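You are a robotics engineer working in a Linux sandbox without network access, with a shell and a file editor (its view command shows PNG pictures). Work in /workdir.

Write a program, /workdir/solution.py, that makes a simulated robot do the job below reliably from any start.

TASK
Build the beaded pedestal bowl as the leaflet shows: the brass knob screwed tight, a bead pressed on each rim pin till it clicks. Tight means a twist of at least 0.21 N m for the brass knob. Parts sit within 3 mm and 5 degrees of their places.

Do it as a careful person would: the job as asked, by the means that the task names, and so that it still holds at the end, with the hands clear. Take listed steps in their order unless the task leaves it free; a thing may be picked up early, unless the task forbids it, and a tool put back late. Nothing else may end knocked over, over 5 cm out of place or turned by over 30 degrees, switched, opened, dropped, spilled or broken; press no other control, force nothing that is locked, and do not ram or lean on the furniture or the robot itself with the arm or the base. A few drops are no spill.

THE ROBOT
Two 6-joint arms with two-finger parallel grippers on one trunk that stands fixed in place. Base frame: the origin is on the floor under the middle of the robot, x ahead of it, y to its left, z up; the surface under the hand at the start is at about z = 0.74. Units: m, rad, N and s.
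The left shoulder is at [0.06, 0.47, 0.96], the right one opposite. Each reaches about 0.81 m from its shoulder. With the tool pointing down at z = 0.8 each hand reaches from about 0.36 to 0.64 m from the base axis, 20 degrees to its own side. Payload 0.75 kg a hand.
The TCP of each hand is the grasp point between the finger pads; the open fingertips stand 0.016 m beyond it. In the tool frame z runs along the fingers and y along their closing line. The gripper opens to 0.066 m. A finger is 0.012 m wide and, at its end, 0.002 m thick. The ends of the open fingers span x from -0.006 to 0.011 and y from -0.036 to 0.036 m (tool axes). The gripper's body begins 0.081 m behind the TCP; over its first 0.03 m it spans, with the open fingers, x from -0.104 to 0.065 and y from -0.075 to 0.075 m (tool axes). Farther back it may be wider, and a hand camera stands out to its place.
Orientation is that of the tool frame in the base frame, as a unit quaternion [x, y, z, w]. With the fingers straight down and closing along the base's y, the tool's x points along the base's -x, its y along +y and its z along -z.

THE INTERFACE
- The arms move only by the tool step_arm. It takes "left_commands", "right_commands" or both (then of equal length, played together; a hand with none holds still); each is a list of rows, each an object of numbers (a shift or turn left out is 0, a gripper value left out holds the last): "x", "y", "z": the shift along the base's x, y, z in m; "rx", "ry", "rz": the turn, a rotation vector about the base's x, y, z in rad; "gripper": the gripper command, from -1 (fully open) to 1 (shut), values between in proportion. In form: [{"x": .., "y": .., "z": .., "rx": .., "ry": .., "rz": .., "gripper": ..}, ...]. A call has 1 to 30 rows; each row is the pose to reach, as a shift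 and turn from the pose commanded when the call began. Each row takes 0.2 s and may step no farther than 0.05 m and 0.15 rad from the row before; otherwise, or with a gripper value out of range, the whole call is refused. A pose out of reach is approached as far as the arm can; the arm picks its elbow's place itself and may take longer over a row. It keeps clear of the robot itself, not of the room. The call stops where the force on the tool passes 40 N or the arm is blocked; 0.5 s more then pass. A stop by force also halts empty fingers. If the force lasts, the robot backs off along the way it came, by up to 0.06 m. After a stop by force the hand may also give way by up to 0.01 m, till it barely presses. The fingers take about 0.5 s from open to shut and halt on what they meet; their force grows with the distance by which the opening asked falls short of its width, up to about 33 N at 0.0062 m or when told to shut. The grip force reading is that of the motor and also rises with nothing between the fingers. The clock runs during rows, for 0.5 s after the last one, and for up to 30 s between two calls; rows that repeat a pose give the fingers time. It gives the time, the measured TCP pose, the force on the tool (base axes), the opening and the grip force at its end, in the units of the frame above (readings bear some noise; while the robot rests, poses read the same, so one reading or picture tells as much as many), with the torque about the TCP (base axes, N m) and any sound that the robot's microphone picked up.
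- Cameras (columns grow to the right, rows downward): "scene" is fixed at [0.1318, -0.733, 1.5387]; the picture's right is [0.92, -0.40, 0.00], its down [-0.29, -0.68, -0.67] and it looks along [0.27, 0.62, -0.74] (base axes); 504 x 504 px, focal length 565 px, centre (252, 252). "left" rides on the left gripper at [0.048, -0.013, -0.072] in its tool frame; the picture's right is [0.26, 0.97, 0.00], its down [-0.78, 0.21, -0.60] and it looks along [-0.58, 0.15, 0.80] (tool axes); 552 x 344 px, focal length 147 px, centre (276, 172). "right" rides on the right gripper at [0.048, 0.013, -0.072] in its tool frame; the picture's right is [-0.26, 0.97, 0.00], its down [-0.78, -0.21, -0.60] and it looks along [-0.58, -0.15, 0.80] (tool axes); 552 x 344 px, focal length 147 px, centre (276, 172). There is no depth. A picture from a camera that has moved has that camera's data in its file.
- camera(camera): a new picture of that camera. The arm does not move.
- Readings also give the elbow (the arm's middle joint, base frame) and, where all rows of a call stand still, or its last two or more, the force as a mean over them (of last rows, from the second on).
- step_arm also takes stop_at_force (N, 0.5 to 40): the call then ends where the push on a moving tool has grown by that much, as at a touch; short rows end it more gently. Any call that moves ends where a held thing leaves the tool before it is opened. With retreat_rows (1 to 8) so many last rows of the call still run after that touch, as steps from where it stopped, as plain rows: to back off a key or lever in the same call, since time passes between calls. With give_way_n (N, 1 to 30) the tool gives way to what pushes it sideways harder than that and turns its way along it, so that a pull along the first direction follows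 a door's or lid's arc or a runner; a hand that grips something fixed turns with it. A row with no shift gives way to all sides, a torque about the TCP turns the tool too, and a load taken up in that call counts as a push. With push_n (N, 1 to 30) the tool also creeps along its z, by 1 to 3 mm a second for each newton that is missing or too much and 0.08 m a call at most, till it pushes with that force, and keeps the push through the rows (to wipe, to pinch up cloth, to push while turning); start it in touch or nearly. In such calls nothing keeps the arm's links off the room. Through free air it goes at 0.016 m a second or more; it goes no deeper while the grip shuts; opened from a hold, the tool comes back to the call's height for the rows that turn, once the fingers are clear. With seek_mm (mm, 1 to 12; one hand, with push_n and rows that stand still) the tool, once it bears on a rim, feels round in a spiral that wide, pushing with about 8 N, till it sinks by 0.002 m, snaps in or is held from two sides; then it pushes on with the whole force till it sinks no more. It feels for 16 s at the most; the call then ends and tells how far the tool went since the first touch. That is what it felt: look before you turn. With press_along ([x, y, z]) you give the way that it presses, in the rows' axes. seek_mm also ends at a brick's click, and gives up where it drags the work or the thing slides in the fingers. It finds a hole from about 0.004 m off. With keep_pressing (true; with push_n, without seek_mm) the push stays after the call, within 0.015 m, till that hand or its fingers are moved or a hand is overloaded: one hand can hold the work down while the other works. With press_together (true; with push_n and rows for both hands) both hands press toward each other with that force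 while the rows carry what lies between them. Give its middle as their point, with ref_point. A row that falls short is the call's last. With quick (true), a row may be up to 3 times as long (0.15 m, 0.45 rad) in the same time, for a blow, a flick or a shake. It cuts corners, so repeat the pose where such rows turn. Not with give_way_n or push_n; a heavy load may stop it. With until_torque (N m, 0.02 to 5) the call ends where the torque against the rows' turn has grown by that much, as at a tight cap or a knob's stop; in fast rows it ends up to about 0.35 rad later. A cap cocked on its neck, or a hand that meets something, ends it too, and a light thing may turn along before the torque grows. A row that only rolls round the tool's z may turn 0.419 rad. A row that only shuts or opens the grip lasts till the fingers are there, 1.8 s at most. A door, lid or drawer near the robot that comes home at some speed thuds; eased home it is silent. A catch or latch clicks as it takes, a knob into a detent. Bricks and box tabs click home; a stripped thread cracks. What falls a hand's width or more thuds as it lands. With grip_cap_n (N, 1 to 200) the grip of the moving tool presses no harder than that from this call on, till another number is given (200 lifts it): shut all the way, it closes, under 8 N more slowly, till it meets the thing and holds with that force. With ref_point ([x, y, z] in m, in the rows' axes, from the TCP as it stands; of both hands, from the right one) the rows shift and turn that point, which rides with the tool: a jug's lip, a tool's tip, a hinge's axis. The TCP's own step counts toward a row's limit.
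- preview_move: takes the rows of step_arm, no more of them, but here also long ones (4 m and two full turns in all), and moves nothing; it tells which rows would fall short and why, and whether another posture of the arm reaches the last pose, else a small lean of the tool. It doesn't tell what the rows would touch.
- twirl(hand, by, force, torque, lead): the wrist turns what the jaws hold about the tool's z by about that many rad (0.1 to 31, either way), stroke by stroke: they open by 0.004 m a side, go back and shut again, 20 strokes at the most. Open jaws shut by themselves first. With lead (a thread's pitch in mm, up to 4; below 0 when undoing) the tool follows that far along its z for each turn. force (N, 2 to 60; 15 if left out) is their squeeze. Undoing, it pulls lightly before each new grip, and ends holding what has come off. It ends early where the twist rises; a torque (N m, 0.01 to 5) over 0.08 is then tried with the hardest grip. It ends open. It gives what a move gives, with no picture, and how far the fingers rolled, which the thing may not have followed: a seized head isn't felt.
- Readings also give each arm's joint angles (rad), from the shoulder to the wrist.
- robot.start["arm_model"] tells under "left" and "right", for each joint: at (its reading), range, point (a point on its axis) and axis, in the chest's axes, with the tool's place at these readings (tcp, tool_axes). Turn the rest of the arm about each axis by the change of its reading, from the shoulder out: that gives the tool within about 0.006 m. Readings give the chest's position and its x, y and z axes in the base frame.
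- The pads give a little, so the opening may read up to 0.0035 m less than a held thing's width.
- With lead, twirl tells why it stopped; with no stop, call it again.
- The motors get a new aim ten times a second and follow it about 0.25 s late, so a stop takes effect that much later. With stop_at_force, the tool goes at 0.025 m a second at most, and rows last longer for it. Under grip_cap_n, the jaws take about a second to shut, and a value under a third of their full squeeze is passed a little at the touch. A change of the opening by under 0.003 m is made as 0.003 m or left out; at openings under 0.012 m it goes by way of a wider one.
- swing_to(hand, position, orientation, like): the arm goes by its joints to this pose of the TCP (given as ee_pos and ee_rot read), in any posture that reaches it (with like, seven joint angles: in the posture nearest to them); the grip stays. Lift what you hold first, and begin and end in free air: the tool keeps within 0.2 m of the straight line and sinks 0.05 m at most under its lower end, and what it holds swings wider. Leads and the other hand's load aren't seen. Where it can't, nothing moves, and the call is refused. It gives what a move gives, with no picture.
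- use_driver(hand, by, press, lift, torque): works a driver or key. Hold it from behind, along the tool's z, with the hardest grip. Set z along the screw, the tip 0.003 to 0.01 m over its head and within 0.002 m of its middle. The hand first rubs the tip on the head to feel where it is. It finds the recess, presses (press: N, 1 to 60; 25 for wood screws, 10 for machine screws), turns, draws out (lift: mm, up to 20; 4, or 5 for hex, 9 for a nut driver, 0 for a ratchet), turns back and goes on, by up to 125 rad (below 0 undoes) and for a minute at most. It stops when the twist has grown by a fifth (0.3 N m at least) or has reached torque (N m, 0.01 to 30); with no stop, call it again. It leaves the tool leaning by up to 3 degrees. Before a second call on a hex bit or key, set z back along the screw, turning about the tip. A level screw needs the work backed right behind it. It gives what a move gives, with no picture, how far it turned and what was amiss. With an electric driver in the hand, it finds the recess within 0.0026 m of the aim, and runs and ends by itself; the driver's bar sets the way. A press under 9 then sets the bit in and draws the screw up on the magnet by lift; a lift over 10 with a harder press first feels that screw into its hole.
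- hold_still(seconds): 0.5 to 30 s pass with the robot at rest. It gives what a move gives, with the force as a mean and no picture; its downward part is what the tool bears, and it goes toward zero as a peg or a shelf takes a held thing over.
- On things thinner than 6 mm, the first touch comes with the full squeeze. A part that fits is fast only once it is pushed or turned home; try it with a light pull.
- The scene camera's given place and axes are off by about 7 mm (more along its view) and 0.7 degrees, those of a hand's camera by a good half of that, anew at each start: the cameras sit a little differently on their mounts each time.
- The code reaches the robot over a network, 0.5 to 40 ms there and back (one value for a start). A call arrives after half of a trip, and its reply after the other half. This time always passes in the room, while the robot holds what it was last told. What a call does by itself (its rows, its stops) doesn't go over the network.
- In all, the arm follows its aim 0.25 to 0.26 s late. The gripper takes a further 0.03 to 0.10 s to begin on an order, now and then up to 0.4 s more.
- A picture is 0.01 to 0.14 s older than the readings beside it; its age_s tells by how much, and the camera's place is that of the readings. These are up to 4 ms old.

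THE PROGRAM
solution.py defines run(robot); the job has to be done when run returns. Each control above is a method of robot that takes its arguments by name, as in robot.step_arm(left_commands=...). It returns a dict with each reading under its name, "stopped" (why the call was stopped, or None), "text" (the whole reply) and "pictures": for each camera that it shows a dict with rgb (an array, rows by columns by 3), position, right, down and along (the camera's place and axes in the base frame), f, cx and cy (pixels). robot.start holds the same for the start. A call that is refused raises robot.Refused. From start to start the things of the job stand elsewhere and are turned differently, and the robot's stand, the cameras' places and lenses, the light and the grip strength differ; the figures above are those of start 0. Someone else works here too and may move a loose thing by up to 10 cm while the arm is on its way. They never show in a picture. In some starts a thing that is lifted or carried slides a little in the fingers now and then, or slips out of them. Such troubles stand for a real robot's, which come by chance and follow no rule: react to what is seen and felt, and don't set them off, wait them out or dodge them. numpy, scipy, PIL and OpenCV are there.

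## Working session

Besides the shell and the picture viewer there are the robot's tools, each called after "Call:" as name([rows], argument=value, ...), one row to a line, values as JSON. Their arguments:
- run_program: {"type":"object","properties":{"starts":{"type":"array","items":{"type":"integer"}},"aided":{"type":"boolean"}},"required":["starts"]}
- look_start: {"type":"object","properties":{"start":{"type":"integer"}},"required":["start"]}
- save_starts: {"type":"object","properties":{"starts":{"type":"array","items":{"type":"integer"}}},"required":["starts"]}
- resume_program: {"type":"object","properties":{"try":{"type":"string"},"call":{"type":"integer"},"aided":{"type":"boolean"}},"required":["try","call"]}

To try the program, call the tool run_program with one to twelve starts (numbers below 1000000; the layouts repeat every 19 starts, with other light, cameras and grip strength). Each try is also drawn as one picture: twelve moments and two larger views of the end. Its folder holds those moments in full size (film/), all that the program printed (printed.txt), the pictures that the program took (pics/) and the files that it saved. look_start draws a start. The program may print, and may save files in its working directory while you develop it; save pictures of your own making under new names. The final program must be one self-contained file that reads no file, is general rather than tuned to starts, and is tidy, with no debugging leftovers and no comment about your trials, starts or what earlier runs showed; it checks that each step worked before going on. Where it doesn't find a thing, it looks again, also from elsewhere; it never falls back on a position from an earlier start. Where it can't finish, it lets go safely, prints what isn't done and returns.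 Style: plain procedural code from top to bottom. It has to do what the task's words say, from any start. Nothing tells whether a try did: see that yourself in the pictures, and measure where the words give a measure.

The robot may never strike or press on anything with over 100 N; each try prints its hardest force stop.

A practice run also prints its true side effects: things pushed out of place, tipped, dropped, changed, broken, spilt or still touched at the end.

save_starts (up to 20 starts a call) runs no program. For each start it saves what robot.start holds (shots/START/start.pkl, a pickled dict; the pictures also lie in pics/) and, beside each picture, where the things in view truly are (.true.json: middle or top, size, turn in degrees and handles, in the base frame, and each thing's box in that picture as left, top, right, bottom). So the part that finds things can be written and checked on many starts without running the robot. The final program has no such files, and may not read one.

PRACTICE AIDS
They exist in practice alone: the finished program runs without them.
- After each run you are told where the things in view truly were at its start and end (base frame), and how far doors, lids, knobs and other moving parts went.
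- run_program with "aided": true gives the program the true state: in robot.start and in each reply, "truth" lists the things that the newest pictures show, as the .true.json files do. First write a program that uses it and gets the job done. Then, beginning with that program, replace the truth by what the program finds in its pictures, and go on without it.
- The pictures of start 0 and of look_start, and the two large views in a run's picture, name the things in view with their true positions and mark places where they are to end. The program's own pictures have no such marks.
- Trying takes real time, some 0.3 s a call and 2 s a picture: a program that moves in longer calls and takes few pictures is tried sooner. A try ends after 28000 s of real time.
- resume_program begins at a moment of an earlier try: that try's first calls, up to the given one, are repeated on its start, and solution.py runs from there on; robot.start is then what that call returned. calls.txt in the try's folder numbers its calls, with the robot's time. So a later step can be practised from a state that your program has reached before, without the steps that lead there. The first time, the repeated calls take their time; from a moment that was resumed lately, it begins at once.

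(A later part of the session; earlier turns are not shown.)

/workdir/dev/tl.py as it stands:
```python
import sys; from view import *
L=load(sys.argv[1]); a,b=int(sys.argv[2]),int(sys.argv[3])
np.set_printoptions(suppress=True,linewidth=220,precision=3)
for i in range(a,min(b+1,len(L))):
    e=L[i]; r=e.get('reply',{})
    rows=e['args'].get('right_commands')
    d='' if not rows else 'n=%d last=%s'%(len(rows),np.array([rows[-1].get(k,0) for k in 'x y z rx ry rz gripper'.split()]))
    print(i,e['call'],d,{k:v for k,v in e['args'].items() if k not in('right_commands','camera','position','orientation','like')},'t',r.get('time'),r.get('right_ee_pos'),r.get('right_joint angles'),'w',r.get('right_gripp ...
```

```bash
cd /workdir && sed -n 60,110p runs/043_start304/trace.txt | cut -c1-260; cd dev && python tl.py 043_start304 255 295 | cut -c1-330
```

```text
see_held True held [ 1.2 -0.4 20.4] tilt [-0.1 -0.3] last sw 0.03 out 0.99 ring nan pins nan n 71 #147
see_stack True yaw 0.2 p [50.7 -0.4 95.7] tilt [-0. -0.] sw -0.19 out 1.00 ring 0.78 pins 1.00 n 122 #147
see_held True held [ 1.3 -0.3 20.3] tilt [-0.   0.5] last sw 0.06 out 0.90 ring nan pins nan n 65 #149
see_held True held [ 1.4 -0.2 20.3] tilt [-0.2  0.3] last sw 0.08 out 0.90 ring nan pins nan n 65 #151
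see_stack True yaw 0.0 p [50.5 -0.1 95.9] tilt [0. 0.] sw 0.52 out 0.89 ring 1.00 pins 1.00 n 49 #151
settle miss [-0.1  0.   0.2] step [ 0.4 -0.3 -0.5] tcp [ 49.2  -0.2 131.5] w 26.8 F [-3.9, -4.1, -2.0]  #156
see_held True held [ 1.3 -0.3 20. ] tilt [ 0.4 -0.2] last sw 0.02 out 0.90 ring nan pins nan n 65 #158
thread_on True hole [-1.   0.1 -4.1] tcp [ 48.5  -0.2 126.9] w 26.8 F [0.2, 1.1, 2.1]  #158
stroke False q6 2.39 T [0.06, -0.11, 0.06] tcp [ 49.9  -1.8 125. ] w 26.8 F [2.2, 2.5, 10.2]  #161
settle miss [0.3 0.4 0.2] step [ 0.4 -0.6  2.3] tcp [ 48.8   0.4 126.4] w 42.8 F [-4.9, -3.4, 0.8]  #166
stroke False q6 2.39 T [0.0, -0.01, 0.03] tcp [ 50.   -1.1 124.8] w 26.8 F [3.0, 3.2, 12.4]  #170
settle miss [-0.2 -0.2 -0.1] step [-0.2  0.4 -1.4] tcp [ 48.3  -0.2 125.4] w 42.8 F [0.6, 0.4, -2.9]  #177
stroke False q6 2.39 T [0.14, -0.22, 0.03] tcp [ 50.1  -1.9 124.2] w 26.8 F [-0.4, -0.1, 10.0]  #181
settle miss [ 0.2 -0.  -0.9] step [-1.7  0.7  1.6] tcp [ 48.7   0.  123.9] w 42.8 F [5.2, 4.0, -2.3]  #188
stroke False q6 2.40 T [-0.03, -0.01, 0.06] tcp [ 50.   -1.9 122.7] w 26.8 F [3.7, 3.8, 12.4]  #192
settle miss [ 0.3  0.1 -0. ] step [-0.1  0.6  1.8] tcp [ 48.9   0.2 123.9] w 42.8 F [5.8, 5.0, -1.7]  #200
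stroke False q6 2.40 T [0.09, -0.15, 0.04] tcp [ 50.3  -1.5 122.6] w 26.8 F [2.4, 3.1, 12.1]  #204
settle miss [-0.1  0.1 -0.7] step [-1.4 -0.8  0.6] tcp [ 48.4   0.1 122.5] w 42.8 F [-0.5, 0.4, 1.2]  #209
stroke False q6 2.40 T [-0.09, 0.02, 0.06] tcp [ 50.   -2.1 121. ] w 26.8 F [3.7, 5.3, 11.7]  #213
settle miss [-0.4  0.  -0.8] step [-1.7 -1.5 -0.6] tcp [ 48.1   0.1 121.6] w 42.8 F [-1.8, -0.8, 0.9]  #219
stroke False q6 2.39 T [0.1, -0.19, 0.06] tcp [ 50.2  -2.2 120.2] w 26.8 F [-1.5, -0.3, 10.5]  #223
settle miss [ 0.2 -0.   0.1] step [0.2 0.8 0.8] tcp [ 48.8   0.  122.1] w 42.8 F [-2.9, -1.8, 1.6]  #228
   !! stopped in row 6 (right hand): the torque grew by the amount asked; the commanded pose is now the measured one None tcp [ 51.4  -1.7 120.1] w 26.8 F [-4.1, -3.6, -0.7] STOP #232
stroke True q6 1.67 T [0.16, -0.17, -0.2] tcp [ 51.4  -1.7 120.1] w 26.8 F [-4.1, -3.6, -0.7] STOP #232
settle miss [-0.5 -0.1  0.1] step [ 0.1 -1.3 -2.4] tcp [ 48.   -0.1 122.1] w 42.8 F [4.6, 3.6, -2.3]  #242
tighten 0.27 [-0.02, 0.08, 0.09, 0.11, 0.18, 0.26, 0.27, 0.22, 0.24, 0.18, 0.15, 0.15, 0.15, 0.23] tcp [ 44.1   2.9 119.1] w 26.8 F [2.5, 3.9, 5.0]  #258
   !! stopped in row 3 (right hand): the torque grew by the amount asked; the commanded pose is now the measured one None tcp [ 43.3   3.7 119.1] w 26.8 F [-4.3, -3.8, -0.9] STOP #260
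stroke True q6 -1.86 T [0.2, -0.11, -0.12] tcp [ 43.3   3.7 119.1] w 26.8 F [-4.3, -3.8, -0.9] STOP #260
settle miss [ 0.2 -0.5 -4. ] step [-8.   2.7  3. ] tcp [ 48.7  -0.5 118. ] w 42.8 F [4.0, 4.1, -1.8]  #270
   !! stopped in row 1 (right hand): the force on the tool passed its limit at 40 N (the readings are from after the stop); the commanded pose is now the measured one None tcp [ 49.2  -0.3 116.6] w 26.8 F [2.6, 3.0, 2.9] STOP #278
tighten 0.39 [0.18, 0.15, 0.15, 0.15, 0.23, 0.11, 0.07, 0.08, 0.06, 0.09, -0.01, 0.23, 0.39, 0.38] tcp [ 49.3  -0.3 116.6] w 26.8 F [1.1, -0.6, 0.0]  #281
CHECKPOINT knob call 282
plan_grip bead lean [11. 14.] yaw -39 #282
confirm bead True p [ -89.6 -295.6   10. ] tilt [-0.  0.] sw 0.04 out 0.71 ring 1.00 pins nan n 67 #287
confirm bead True p [ -89.7 -295.9   10. ] tilt [-0.  0.] sw -0.07 out 0.81 ring 0.62 pins nan n 68 #289
settle miss [ 0.3 -0.3  0.7] step [ 2.6  2.4 -0.6] tcp [ -84.9 -299.9   29. ] w 36.8 F [0.8, 0.0, -3.2]  #296
see_held True held [ 0.2 -0.4 20. ] tilt [0.6 0.4] last sw -0.01 out 0.86 ring 0.88 pins nan n 76 #299
plan_pin pin 0 lean [16. -8.] yaw -113 #299
see_held True held [ 0.3 -0.4 20. ] tilt [-0.7 -0.4] last sw 0.28 out 0.81 ring 1.00 pins nan n 74 #302
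see_stack True yaw -1.6 p [50.4 -0.7 95.2] tilt [ 0. -0.] sw -0.31 out 0.94 ring 1.00 pins 1.00 n 94 #302
see_held True held [ 0.4 -0.4 20. ] tilt [-0.1 -0.1] last sw 0.30 out 0.90 ring 0.88 pins nan n 79 #304
see_held True held [ 0.3 -0.4 19.9] tilt [-0.6 -0.2] last sw 0.24 out 0.89 ring 0.75 pins nan n 76 #306
see_stack True yaw -1.7 p [49.8 -1.  95.3] tilt [-0.  0.] sw -0.21 out 1.00 ring 1.00 pins 1.00 n 72 #306
settle miss [0.7 0.3 7.4] step [13.   0.4  1. ] tcp [127.6  -8.6 193. ] w 20.2 F [-2.5, -2.3, -0.7]  #311
see_held True held [ 0.1 -0.6 19.7] tilt [4.1 2. ] last sw 0.27 out 0.88 ring 0.94 pins nan n 78 #313
thread_on True hole [ -0.8  -0.1 -10.3] tcp [126.9  -8.6 175.1] w 20.2 F [-4.6, -3.7, 0.0]  #313
let_go tcp [125.9  -9.  172.2] w 36.2 F [-5.4, -2.9, 0.1]  #314
see_stack True yaw -1.7 p [50.4 -0.3 94.8] tilt [-0.  -0.1] sw -0.18 out 0.89 ring 1.00 pins 0.88 n 68 #317
settle miss [ 0.5  0.4 11.6] step [20.3 -0.2  0.1] tcp [128.3  -6.9 200.6] w 0.0 F [-4.8, -3.8, -1.2]  #320
   !! None snap tcp [127.6  -7.1 186.7] w 0.0 F [-1.4, -1.1, 18.1]  #325
press_bead pin 0 t 558 #326
255 step_arm n=1 last=[ 0.     0.    -0.    -0.    -0.001 -0.04   0.   ] {} t 462.8 [0.4474, -0.1439, 0.8652] [0.705, 0.628, 0.0, 1.293, -0.014, 1.22, -2.028] w 0.0268 F [5.1, 5.2, 7.5]   
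256 step_arm n=1 last=[ 0.     0.    -0.    -0.    -0.001 -0.04   0.   ] {} t 463.5 [0.4471, -0.1435, 0.8652] [0.705, 0.628, 0.0, 1.293, -0.014, 1.22, -1.981] w 0.0268 F [4.4, 4.8, 5.9]   
257 step_arm n=1 last=[ 0.     0.    -0.    -0.    -0.001 -0.04   0.   ] {} t 464.2 [0.447, -0.1434, 0.8651] [0.707, 0.628, 0.0, 1.293, -0.014, 1.22, -1.948] w 0.0268 F [3.6, 4.4, 7.0]   
258 step_arm n=1 last=[ 0.     0.    -0.    -0.    -0.001 -0.04   0.   ] {} t 465.0 [0.4468, -0.1431, 0.865] [0.707, 0.628, 0.0, 1.293, -0.014, 1.218, -1.913] w 0.0268 F [2.5, 3.9, 5.0]   
259 step_arm n=1 last=[ 0.     0.001 -0.003 -0.     0.002  0.067  0.   ] {} t 465.8 [0.4469, -0.1431, 0.8649] [0.707, 0.628, 0.0, 1.293, -0.016, 1.22, -1.922] w 0.0268 F [-2.6, 0.3, 9.3]   
260 step_arm n=30 last=[ 0.003 -0.003 -0.     0.006  0.064  2.688  0.   ] {'until_torque': 0.14} t 466.9 [0.4461, -0.1422, 0.8648] [0.71, 0.628, 0.0, 1.292, -0.016, 1.22, -1.861] w 0.0268 F [-4.3, -3.8, -0.9] stopped in row 3 (right hand): the torque grew by the amount asked; the commanded pose is now the measured one  
261 step_arm n=1 last=[ 0.     0.     0.     0.     0.     0.    -0.297] {} t 467.8 [0.4466, -0.1419, 0.8647] [0.71, 0.628, 0.0, 1.292, -0.017, 1.216, -1.885] w 0.0428 F [2.7, 2.2, 0.4]   
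262 step_arm n=1 last=[ 0.     0.     0.006  0.001 -0.003  0.024  0.   ] {} t 468.6 [0.4454, -0.1429, 0.865] [0.71, 0.628, 0.0, 1.292, -0.017, 1.225, -1.904] w 0.0428 F [-2.4, -2.0, -2.0]   
263 step_arm n=4 last=[-0.    -0.    -0.    -0.014  0.001  0.514  0.   ] {} t 469.9 [0.4451, -0.143, 0.8665] [0.709, 0.628, 0.0, 1.286, -0.012, 1.236, -2.421] w 0.0428 F [-3.2, -3.7, -1.3]   
264 step_arm n=6 last=[ 0.005 -0.002  0.004 -0.01  -0.03   0.009  0.   ] {} t 471.6 [0.4504, -0.1454, 0.8673] [0.709, 0.628, 0.0, 1.285, -0.04, 1.225, -2.426] w 0.0428 F [-0.1, 0.4, -1.5]   
265 step_arm n=6 last=[ 0.    -0.     0.    -0.002 -0.002  0.001  0.   ] {} t 473.4 [0.4507, -0.1458, 0.8678] [0.709, 0.628, 0.0, 1.285, -0.044, 1.227, -2.424] w 0.0428 F [-2.7, -2.1, -2.6]   
266 step_arm n=6 last=[ 0.    -0.     0.    -0.001 -0.002  0.001  0.   ] {} t 475.1 [0.4517, -0.1465, 0.8684] [0.709, 0.627, 0.0, 1.283, -0.047, 1.227, -2.426] w 0.0428 F [2.4, 2.0, -0.9]   
267 step_arm n=6 last=[-0.     0.    -0.     0.002  0.002 -0.001  0.   ] {} t 476.9 [0.4515, -0.1447, 0.8686] [0.709, 0.627, 0.0, 1.283, -0.04, 1.222, -2.428] w 0.0428 F [5.7, 4.7, -0.7]   
268 step_arm n=6 last=[-0.    -0.001  0.    -0.003  0.     0.001  0.   ] {} t 478.6 [0.4516, -0.1459, 0.8693] [0.709, 0.627, 0.0, 1.281, -0.045, 1.229, -2.428] w 0.0428 F [6.0, 4.8, -1.1]   
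269 step_arm n=6 last=[-0.002 -0.002 -0.014 -0.018  0.022 -0.     0.   ] {} t 480.4 [0.4503, -0.1475, 0.863] [0.709, 0.639, 0.0, 1.281, -0.047, 1.232, -2.428] w 0.0428 F [-4.4, -2.7, -0.2]   
270 step_arm n=6 last=[ 0.002  0.002  0.012  0.018 -0.019 -0.     0.   ] {} t 482.1 [0.4515, -0.1464, 0.8639] [0.707, 0.637, 0.0, 1.281, -0.044, 1.225, -2.426] w 0.0428 F [4.0, 4.1, -1.8]   
271 step_arm n=1 last=[0. 0. 0. 0. 0. 0. 1.] {} t 483.1 [0.4515, -0.1464, 0.864] [0.707, 0.637, 0.0, 1.281, -0.044, 1.225, -2.426] w 0.0272 F [-0.1, 0.9, -2.0]   
272 step_arm n=1 last=[-0.004 -0.004 -0.023 -0.008  0.054  0.024  0.   ] {} t 483.8 [0.4518, -0.1466, 0.8636] [0.696, 0.637, 0.0, 1.281, -0.017, 1.223, -2.454] w 0.0272 F [0.2, 0.0, 10.1]   
273 step_arm n=1 last=[ 0.     0.    -0.     0.    -0.001 -0.04   0.   ] {} t 484.6 [0.4519, -0.1466, 0.8634] [0.696, 0.639, 0.0, 1.281, -0.016, 1.223, -2.447] w 0.0272 F [-3.5, -2.9, 11.4]   
274 step_arm n=1 last=[ 0.     0.    -0.     0.    -0.001 -0.04   0.   ] {} t 485.3 [0.452, -0.1462, 0.8631] [0.696, 0.639, 0.0, 1.281, -0.016, 1.223, -2.405] w 0.0272 F [-3.5, -2.2, 8.8]   
275 step_arm n=1 last=[ 0.     0.    -0.     0.    -0.001 -0.04   0.   ] {} t 486.1 [0.452, -0.1462, 0.8628] [0.695, 0.639, 0.0, 1.281, -0.01, 1.223, -2.367] w 0.027 F [1.3, 1.8, 8.9]   
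276 step_arm n=1 last=[ 0.     0.    -0.     0.    -0.001 -0.04   0.   ] {} t 486.8 [0.4519, -0.1465, 0.8625] [0.695, 0.641, 0.0, 1.281, -0.012, 1.223, -2.33] w 0.0268 F [-4.6, -2.2, 7.1]   
277 step_arm n=1 last=[ 0.     0.    -0.     0.    -0.001 -0.04   0.   ] {} t 487.6 [0.4521, -0.1464, 0.8624] [0.695, 0.641, 0.0, 1.281, -0.014, 1.222, -2.295] w 0.0268 F [4.1, 2.8, 11.1]   
278 step_arm n=1 last=[ 0.     0.    -0.     0.    -0.001 -0.04   0.   ] {} t 488.6 [0.452, -0.1463, 0.8626] [0.696, 0.641, 0.0, 1.281, -0.014, 1.222, -2.267] w 0.0268 F [2.6, 3.0, 2.9] stopped in row 1 (right hand): the force on the tool passed its limit at 40 N (the readings are from after the stop); the commanded pose is now 
279 step_arm n=1 last=[ 0.     0.     0.     0.001 -0.    -0.04   0.   ] {} t 489.3 [0.4521, -0.1463, 0.8626] [0.696, 0.641, 0.0, 1.281, -0.017, 1.222, -2.26] w 0.0268 F [2.1, 1.8, 2.5]   
280 step_arm n=1 last=[ 0.     0.     0.     0.001 -0.    -0.04   0.   ] {} t 490.1 [0.4521, -0.1463, 0.8626] [0.696, 0.641, 0.0, 1.281, -0.017, 1.222, -2.239] w 0.0268 F [0.5, -0.1, 1.0]   
281 step_arm n=1 last=[ 0.     0.     0.     0.001 -0.    -0.04   0.   ] {} t 490.8 [0.4521, -0.1462, 0.8626] [0.696, 0.641, 0.0, 1.281, -0.016, 1.222, -2.201] w 0.0268 F [1.1, -0.6, 0.0]   
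282 step_arm n=1 last=[ 0.     0.     0.     0.     0.     0.    -0.297] {} t 491.7 [0.4524, -0.146, 0.8622] [0.696, 0.641, 0.0, 1.281, -0.017, 1.218, -2.149] w 0.0428 F [2.8, 2.0, 1.2]   
283 step_arm n=4 last=[-0.001 -0.001  0.096  0.012 -0.016 -0.006  0.   ] {} t 493.6 [0.4522, -0.1468, 0.9453] [0.696, 0.571, 0.0, 1.117, -0.017, 1.463, -2.152] w 0.0428 F [1.7, 1.4, -4.0]   
284 swing_to  {'hand': 'right'} t 494.4 [0.4513, -0.1492, 0.9513] [0.696, 0.567, 0.0, 1.103, -0.023, 1.491, -2.152] w 0.0428 F [-1.6, -0.5, -3.9]   
285 step_arm n=30 last=[-0.09  -0.317 -0.013  0.293 -0.199  2.985 -0.106] {} t 501.1 [0.3654, -0.4656, 0.9519] [-0.073, 0.051, 0.0, 1.906, 0.138, 1.433, 0.314] w 0.0368 F [6.6, -0.4, -1.5]   
286 step_arm n=8 last=[-0.039  0.01  -0.146 -0.023  0.072 -0.198 -0.106] {} t 503.2 [0.3245, -0.4578, 0.8133] [-0.072, 0.237, 0.0, 2.229, 0.192, 0.955, 0.436] w 0.0368 F [2.3, -0.6, 3.2]   
287 camera  {} t None None None w None F None   
288 step_arm n=4 last=[-0.008  0.01  -0.04   0.004 -0.005  0.002  0.   ] {} t 504.7 [0.3153, -0.4478, 0.7732] [-0.044, 0.337, 0.0, 2.283, 0.237, 0.796, 0.4] w 0.0368 F [1.4, -0.7, 3.2]   
289 camera  {} t None None None w None F None   
290 step_arm n=6 last=[ 0.001  0.    -0.     0.    -0.005 -0.003  0.   ] {} t 506.5 [0.3146, -0.4467, 0.7719] [-0.044, 0.34, 0.0, 2.285, 0.244, 0.796, 0.398] w 0.0368 F [-0.8, -0.8, 2.1]   
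291 step_arm n=6 last=[ 0.006 -0.001  0.007 -0.003 -0.032 -0.     0.   ] {} t 508.2 [0.318, -0.4469, 0.7739] [-0.042, 0.332, 0.0, 2.285, 0.244, 0.787, 0.398] w 0.0368 F [3.1, 0.2, -3.5]   
292 step_arm n=6 last=[-0.    -0.    -0.    -0.002  0.     0.003  0.   ] {} t 510.0 [0.318, -0.4469, 0.774] [-0.042, 0.33, 0.0, 2.285, 0.243, 0.787, 0.398] w 0.0368 F [2.2, -0.1, -2.3]   
293 step_arm n=6 last=[-0.004 -0.    -0.006 -0.     0.023  0.002  0.   ] {} t 511.7 [0.3167, -0.4472, 0.7714] [-0.042, 0.34, 0.0, 2.285, 0.239, 0.784, 0.398] w 0.0368 F [-0.1, -1.1, 1.8]   
294 step_arm n=6 last=[ 0.004 -0.     0.006 -0.001 -0.023  0.001  0.   ] {} t 513.5 [0.3183, -0.4477, 0.7733] [-0.042, 0.333, 0.0, 2.285, 0.237, 0.782, 0.398] w 0.0368 F [1.0, -0.8, -4.4]   
295 step_arm n=6 last=[-0.     0.     0.     0.001  0.002 -0.001  0.   ] {} t 515.2 [0.3178, -0.4464, 0.7735] [-0.04, 0.332, 0.0, 2.285, 0.243, 0.785, 0.398] w 0.0368 F [1.6, 0.1, -3.5]   
```

```bash
cd /workdir && cat dev/p5_job.py
```

```text
# ---------------------------------------------------------------- handling

STROKE, THREAD = 2.4, 0.001                     # the wrist's roll to either side, the thread's pitch
SNUG, TIGHT, AMPLE = 0.14, 0.275, 0.31          # torques: that ends a stroke, that will do, that ends the tightening
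KNOB_PROUD, BEAD_PROUD = 0.005, 0.007           # a loose knob stands so far over its seat, a loose bead's top over its pin
FINGER_END, DISH_WALL = np.array([0.003, 0.0, 0.016]), 0.598
PIN_ORDER = (0, 3, 6, 9, 1, 2, 4, 5, 7, 8, 10, 11)


def grip(item, R):
    """Pick a thing up; it is looked at again just before the jaws shut. False where it is not there or not caught."""
    part = item.part
    travel(grip_pose(item, R) - 0.04 * R[:, 2], R, opening_for(part))
    if not confirm(item, look(learn=True)):
        return False
    move((grip_pose(item, R), R), step=0.012)
    if not confirm(item, look()):
        return False
    settle(grip_pose(item, R), within=0.0007)
    set_jaws(0.0)
    if abs(S.width - part.width) > 0.003:
        set_jaws(opening_for(part))
        return False
    p, axes = S.R.T @ (item.p - S.p), S.R.T @ item.R
    if part is DISH:   # its wall settles along the fingers
        slant = least_turn(axes[:, 2], -UP)
        tip = turn(slant * (1 - DISH_WALL / length(slant)))
        p, axes = tip @ p, tip @ axes
    else:              # the jaws centre it
        p[1] = -part.hold * axes[1, 2]
    S.carried, S.held = item, (p, axes)
    move((S.p + (1.6 if part is DISH else 1.0) * LIFT * UP, R), step=0.012)
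    see_held(look())
    return True


def let_go():
    item, S.carried = S.carried, None
    item.p, item.R = held()
    set_jaws(opening_for(item.part))


def set_aside():
    """Put the load down on a free spot. How it comes to lie has to be seen afresh."""
    item, pose = S.carried, plan_rest()
    if pose is None:
        raise Trouble('there is no free spot for the ' + item.part.name)
    travel(pose[0] + LIFT * UP, pose[1])
    look()
    move((pose[0] + 0.006 * UP, pose[1]), step=0.006)
    move((pose[0] - 0.001 * UP, pose[1]), step=0.002, free=False)
    let_go()
    forget(item)


def fetch(part):
    """Pick up a part of this kind. One that has tumbled or lies in a tight place is first moved to a free spot."""
    for _ in range(16):
        item = find(part)
        R = plan_grip(item, working_grips(item), 0.002)
        ready = R is not None
        R = R if ready else plan_grip(item, turning_grips(item), -0.005)
        if R is None:
            raise Trouble('there is no way to grip the ' + part.name)
        if not grip(item, R):
            forget(item)
        elif ready:
            return item
        else:
            set_aside()
    raise Trouble('the %s could not be picked up' % part.name)


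def fell_into_place(item, seat):
    """After a slip: is the part on its rod or pin?"""
    if length((item.p - seat)[:2]) > 0.02:
        return False
    item.p, item.R, item.placed = seat, turn(yaw_of(item.R) * UP), True
    return any(confirm(item, view) for view in views_round(centre(item), 0.04 + item.part.radius))


def bring(part, put_on, seat):
    """Fetch a part and put it on; seat() gives its place. After a miss or a slip, begin with it anew."""
    for _ in range(4):
        try:
            item = fetch(part)
            if put_on(item):
                break
            set_aside()
        except Dropped:
            item, S.carried = S.carried, None
            item.p, item.R = held()
            print('The %s slipped out of the fingers.' % part.name)
            note(S.robot.hold_still(seconds=3))
            if fell_into_place(item, seat()):
                break
            forget(item)
    else:
        raise Trouble('the %s would not go on' % part.name)
    item.p, item.R, item.placed = seat(), turn(yaw_of(item.R) * UP), True
    return item


def thread_on(tip, height, depth):
    """From just above, lower the held part's hole (at that height of its axis) over a tip. True where it is seen to be on."""
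    hole = S.held[0] + height * S.held[1][:, 2]
    settle(tip, hole, 0.0004, slack=1.0)
    for _ in range(2):
        sink(fine_step(hole, tip - depth * UP)[1])
        if (S.p + S.R @ hole)[2] < tip[2] - 0.55 * depth:
            see_held(look())
            p, R = held()
            off = p + height * R[:, 2] - tip
            return length(off[:2]) < 0.004 and off[2] < -0.35 * depth
    return False


def lower_onto(tip, R, height, depth):
    """Bring the held part's hole down over the rod or a pin; tip() gives its end. After a miss, try round about."""
    for attempt in range(6):
        aside = 0.0012 * (attempt > 1) * np.array([np.cos(2.4 * attempt), np.sin(2.4 * attempt), 0.0])
        check_stack(R)
        travel(*tool_for(tip() + 0.018 * UP, R))
        see_held(look())
        move(tool_for(tip() + 0.005 * UP, R, height), step=0.005)
        view = look()
        see_held(view)
        if S.dish:
            see_stack(view)
        if thread_on(tip() + aside, height, depth):
            return True
        move(tool_for(tip() + 0.018 * UP, R, height), free=False)
    return False


def on_axis(z):
    return at_height(S.plinth.p, z)


def slide_down_rod(item):
    """Slide the held part down the rod, turned as the plinth is, and let go once it is seen on its seat."""
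    part = item.part
    R = tool_for(S.p, turn(-wrap(12 * yaw_of(held()[1])) / 12 * UP) @ S.R)[1]
    if not lower_onto(lambda: on_axis(ROD_TOP), R, part.hole, 0.007):
        return False
    inward = -0.0013 * turn(heading(S.p) * UP)[:, 0]   # friction on the rod bends the arm outward, which would wedge the part
    p, R = tool_for(on_axis(part.seat) + inward, R)
    move((S.p + inward - 0.002 * UP, S.R), (p + 0.006 * UP, R), step=0.005, free=False)
    move((p - 0.002 * UP, R), step=0.002, free=False)
    see_held(look())
    if held()[0][2] > part.seat + 0.008:
        move((p + (ROD_TOP - part.seat + 0.01) * UP, R), step=0.008, free=False)
        return False
    let_go()
    return True


def stack(part):
    item = bring(part, slide_down_rod, lambda: on_axis(part.seat))
    if part is DISH:
        S.dish = item


def bearing_down(turns):
    """Aims that turn the gripped knob about the rod and bear down on it, so that the plinth stays put."""
    yaw, q, lead, aims = lean_and_yaw(S.R)[1], S.q, lead_for(-7 * UP), []
    for by in turns:
        R = attitude(yaw - by)
        q = joints_for(true_tool, at_height(S.plinth.p - R @ KNOB.pad, S.p[2]), R, q)
        aims.append(q + S.sag + lead)
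    return aims


def stroke():
    """Turn the knob as far as the wrist goes. True where it came snug on the way."""
    by = STROKE - S.q[5]
    aims = bearing_down(np.linspace(0.0, by, int(by / 0.12) + 2))
    play(aims[:1])
    play(aims[1:], until_torque=SNUG)
    return 'torque' in (S.reply['stopped'] or '')


def tighten(felt):
    """Turn on in small steps, each felt at rest. Gives the torque that the knob has borne twice so far."""
    play(bearing_down([0.0]))
    for _ in range(14):
        play([S.aim + [0.0, 0.0, 0.0, 0.0, 0.0, 0.04]])
        felt.append(S.reply['right_wrist_torque'][2])
        if sorted(felt)[-2] > AMPLE:
            break
    return np.mean(sorted(felt)[-2:])


def grip_knob_anew(item, R):
    """Let go, turn the wrist back and grip again, clear of the dish's floor."""
    for _ in range(3):
        set_jaws(opening_for(KNOB))
        play([joints_for(true_tool, S.p + 0.006 * UP, S.R, S.q) + S.sag])
        play([np.r_[S.aim[:5], -STROKE]])
        settle(grip_pose(item, R) + 0.001 * UP, slack=0.001)
        set_jaws(0.0)
        if abs(S.width - KNOB.width) < 0.003:
            return
    raise Trouble('the knob is not between the fingers')


def screw_down():
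    """Run the knob down its thread in strokes, then tighten it till it withstands the twist."""
    R = attitude(heading(S.plinth.p) + STROKE)
    item = bring(KNOB, lambda _: lower_onto(lambda: on_axis(ROD_TOP), R, 0.0, 0.007), lambda: on_axis(KNOB.seat + KNOB_PROUD))
    if not S.carried:
        travel(grip_pose(item, R) + 0.01 * UP, R, opening_for(KNOB))
        look(learn=True)
        grip_knob_anew(item, R)
    S.carried, felt, torques = None, [0.0], []
    for _ in range(16):
        start, snug = S.q[5], stroke()
        item.p = on_axis(max(item.p[2] - THREAD * (S.q[5] - start) / (2 * np.pi), KNOB.seat))
        grip_knob_anew(item, R)
        if snug:
            torques.append(tighten(felt))
            if torques[-1] > (TIGHT if len(torques) < 4 else 0.24):
                set_jaws(opening_for(KNOB))
                return
    set_jaws(opening_for(KNOB))
    raise Trouble('the knob did not come tight')


def pin_at(k, z=PIN_TOP):
    return pin_points(S.dish.p, S.dish.R, z)[k]


def plan_pin(k):
    """The best attitude for setting the held bead on a pin."""
    best, least, upright = None, np.inf, tool_for(pin_at(k), S.R)[1]
    for a in np.arange(24) * np.pi / 12:
        R = turn(a * UP) @ upright
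        p = pin_at(k, PIN_FOOT) - R @ S.held[0]
        room = clearance([(p, R), (p + 0.015 * UP, R)], opening_for(BEAD), [S.carried, S.dish])
        cost = max(strain(p, R), strain(p + 0.045 * UP, R)) + 100 * max(0.008 - room, 0.0) + 0.1 * abs(wrap(a))
        if cost < least:
            best, least = R, cost
    return best


def set_on_pin(k):
    on = lower_onto(lambda: pin_at(k), plan_pin(k), 0.0, 0.011)
    if on:
        let_go()
    return on


def plan_press(top):
    """The attitude for pressing on a bead: the fingers' ends level, the camera on the side of the dish."""
    choices = [(attitude(heading(top) - hand * np.pi / 2, 0.0, hand * lean), lean)
               for hand in (1, -1) for lean in (0.0, 0.12, 0.25, 0.35)]
    return min(choices, key=lambda c: strain(top + 0.035 * UP - c[0] @ FINGER_END, c[0])
               + 1.5 * c[1] + c[0][:, 0] @ (top - S.dish.p))[0]


def press_bead(k):
    """Press on the bead with the shut fingers, harder and harder till it clicks. A lean inward keeps the bowl from tipping."""
    R, clicks = plan_press(pin_at(k) + BEAD_PROUD * UP), S.clicks
    travel(pin_at(k) + (BEAD_PROUD + 0.012) * UP - R @ FINGER_END, R, 0.0)
    see_stack(look(learn=True))
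    top, inward = pin_at(k) + BEAD_PROUD * UP, at_height(S.dish.p - pin_at(k), 0.0) / PIN_RING
    settle(top, FINGER_END, 0.0008, slack=1.0)
    sink(fine_step(FINGER_END, top - 0.002 * UP)[1])
    for force in range(5, 38, 4):
        end = S.p + S.R @ FINGER_END
        if S.clicks > clicks or S.reply['right_force'][2] > 34 or S.reply['stopped'] or end[2] < top[2] - 0.0055:
            break
        q = joints_for(true_tool, at_height(top, end[2]) - S.R @ FINGER_END, S.R, S.q)
        play([q + S.sag + lead_for(force * (0.1 * inward - UP))] * 2)
    move((S.p + 0.02 * UP, S.R), free=False)


def fit_bead(k):
    """Set a bead on a pin and press it till it clicks. Without a click it may be missing or, after a fall, upside down."""
    clicks = S.clicks
    for _ in range(4):
        if k not in S.beads:
            S.beads[k] = bring(BEAD, lambda _: set_on_pin(k), lambda: pin_at(k, BEAD_SEAT))
        if S.clicks == clicks:
            press_bead(k)
        if S.clicks > clicks:
            return
        if not any(confirm(S.beads[k], view) for view in views_round(centre(S.beads[k]), 0.05)):
            forget(S.beads.pop(k))
        elif S.beads[k].strayed:
            other_way_up(S.beads.pop(k))
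    raise Trouble('the bead did not click')


def withdraw():
    """Put down what the hand holds and take it clear of the work."""
    mishaps = suppress(Dropped, Trouble, S.robot.Refused)
    if S.carried:
        with mishaps:
            set_aside()
    if S.carried:
        let_go()
    with mishaps:
        travel(np.array([-0.05, -0.2, 0.25]), attitude(0.0), OPENING)


def fit_beads(undone):
    """Fill the pins, every third one first; a pin that gave trouble is tried once more at the end."""
    for k in 2 * PIN_ORDER:
        name = 'bead %d' % (k + 1)
        if name in undone:
            try:
                fit_bead(k)
                undone.remove(name)
            except Trouble as trouble:
                print('Pin %d: %s.' % (k + 1, trouble))
                withdraw()
            checkpoint('bead%d' % k)


def run(robot):
    undone = ['foot', 'collar', 'dish', 'knob'] + ['bead %d' % (k + 1) for k in range(12)]
    begin(robot)
    try:
        park_left_arm()
        find_mat()
        take_stock(survey())
        for part in (PLINTH, DISH, FOOT):   # the tall parts must be known before the hand goes down among them
            find(part)
        S.plinth = find(PLINTH)
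        S.plinth.placed = True
        checkpoint('stock')
        for part in (FOOT, COLLAR, DISH):
            stack(part)
            undone.remove(part.name)
        checkpoint('dish')
        screw_down()
        undone.remove('knob')
        checkpoint('knob')
        fit_beads(undone)
    except (Trouble, robot.Refused) as trouble:
        print('Stopped: %s.' % trouble)
    withdraw()
    print('Not done: ' + ', '.join(undone) if undone else 'Done.')
```

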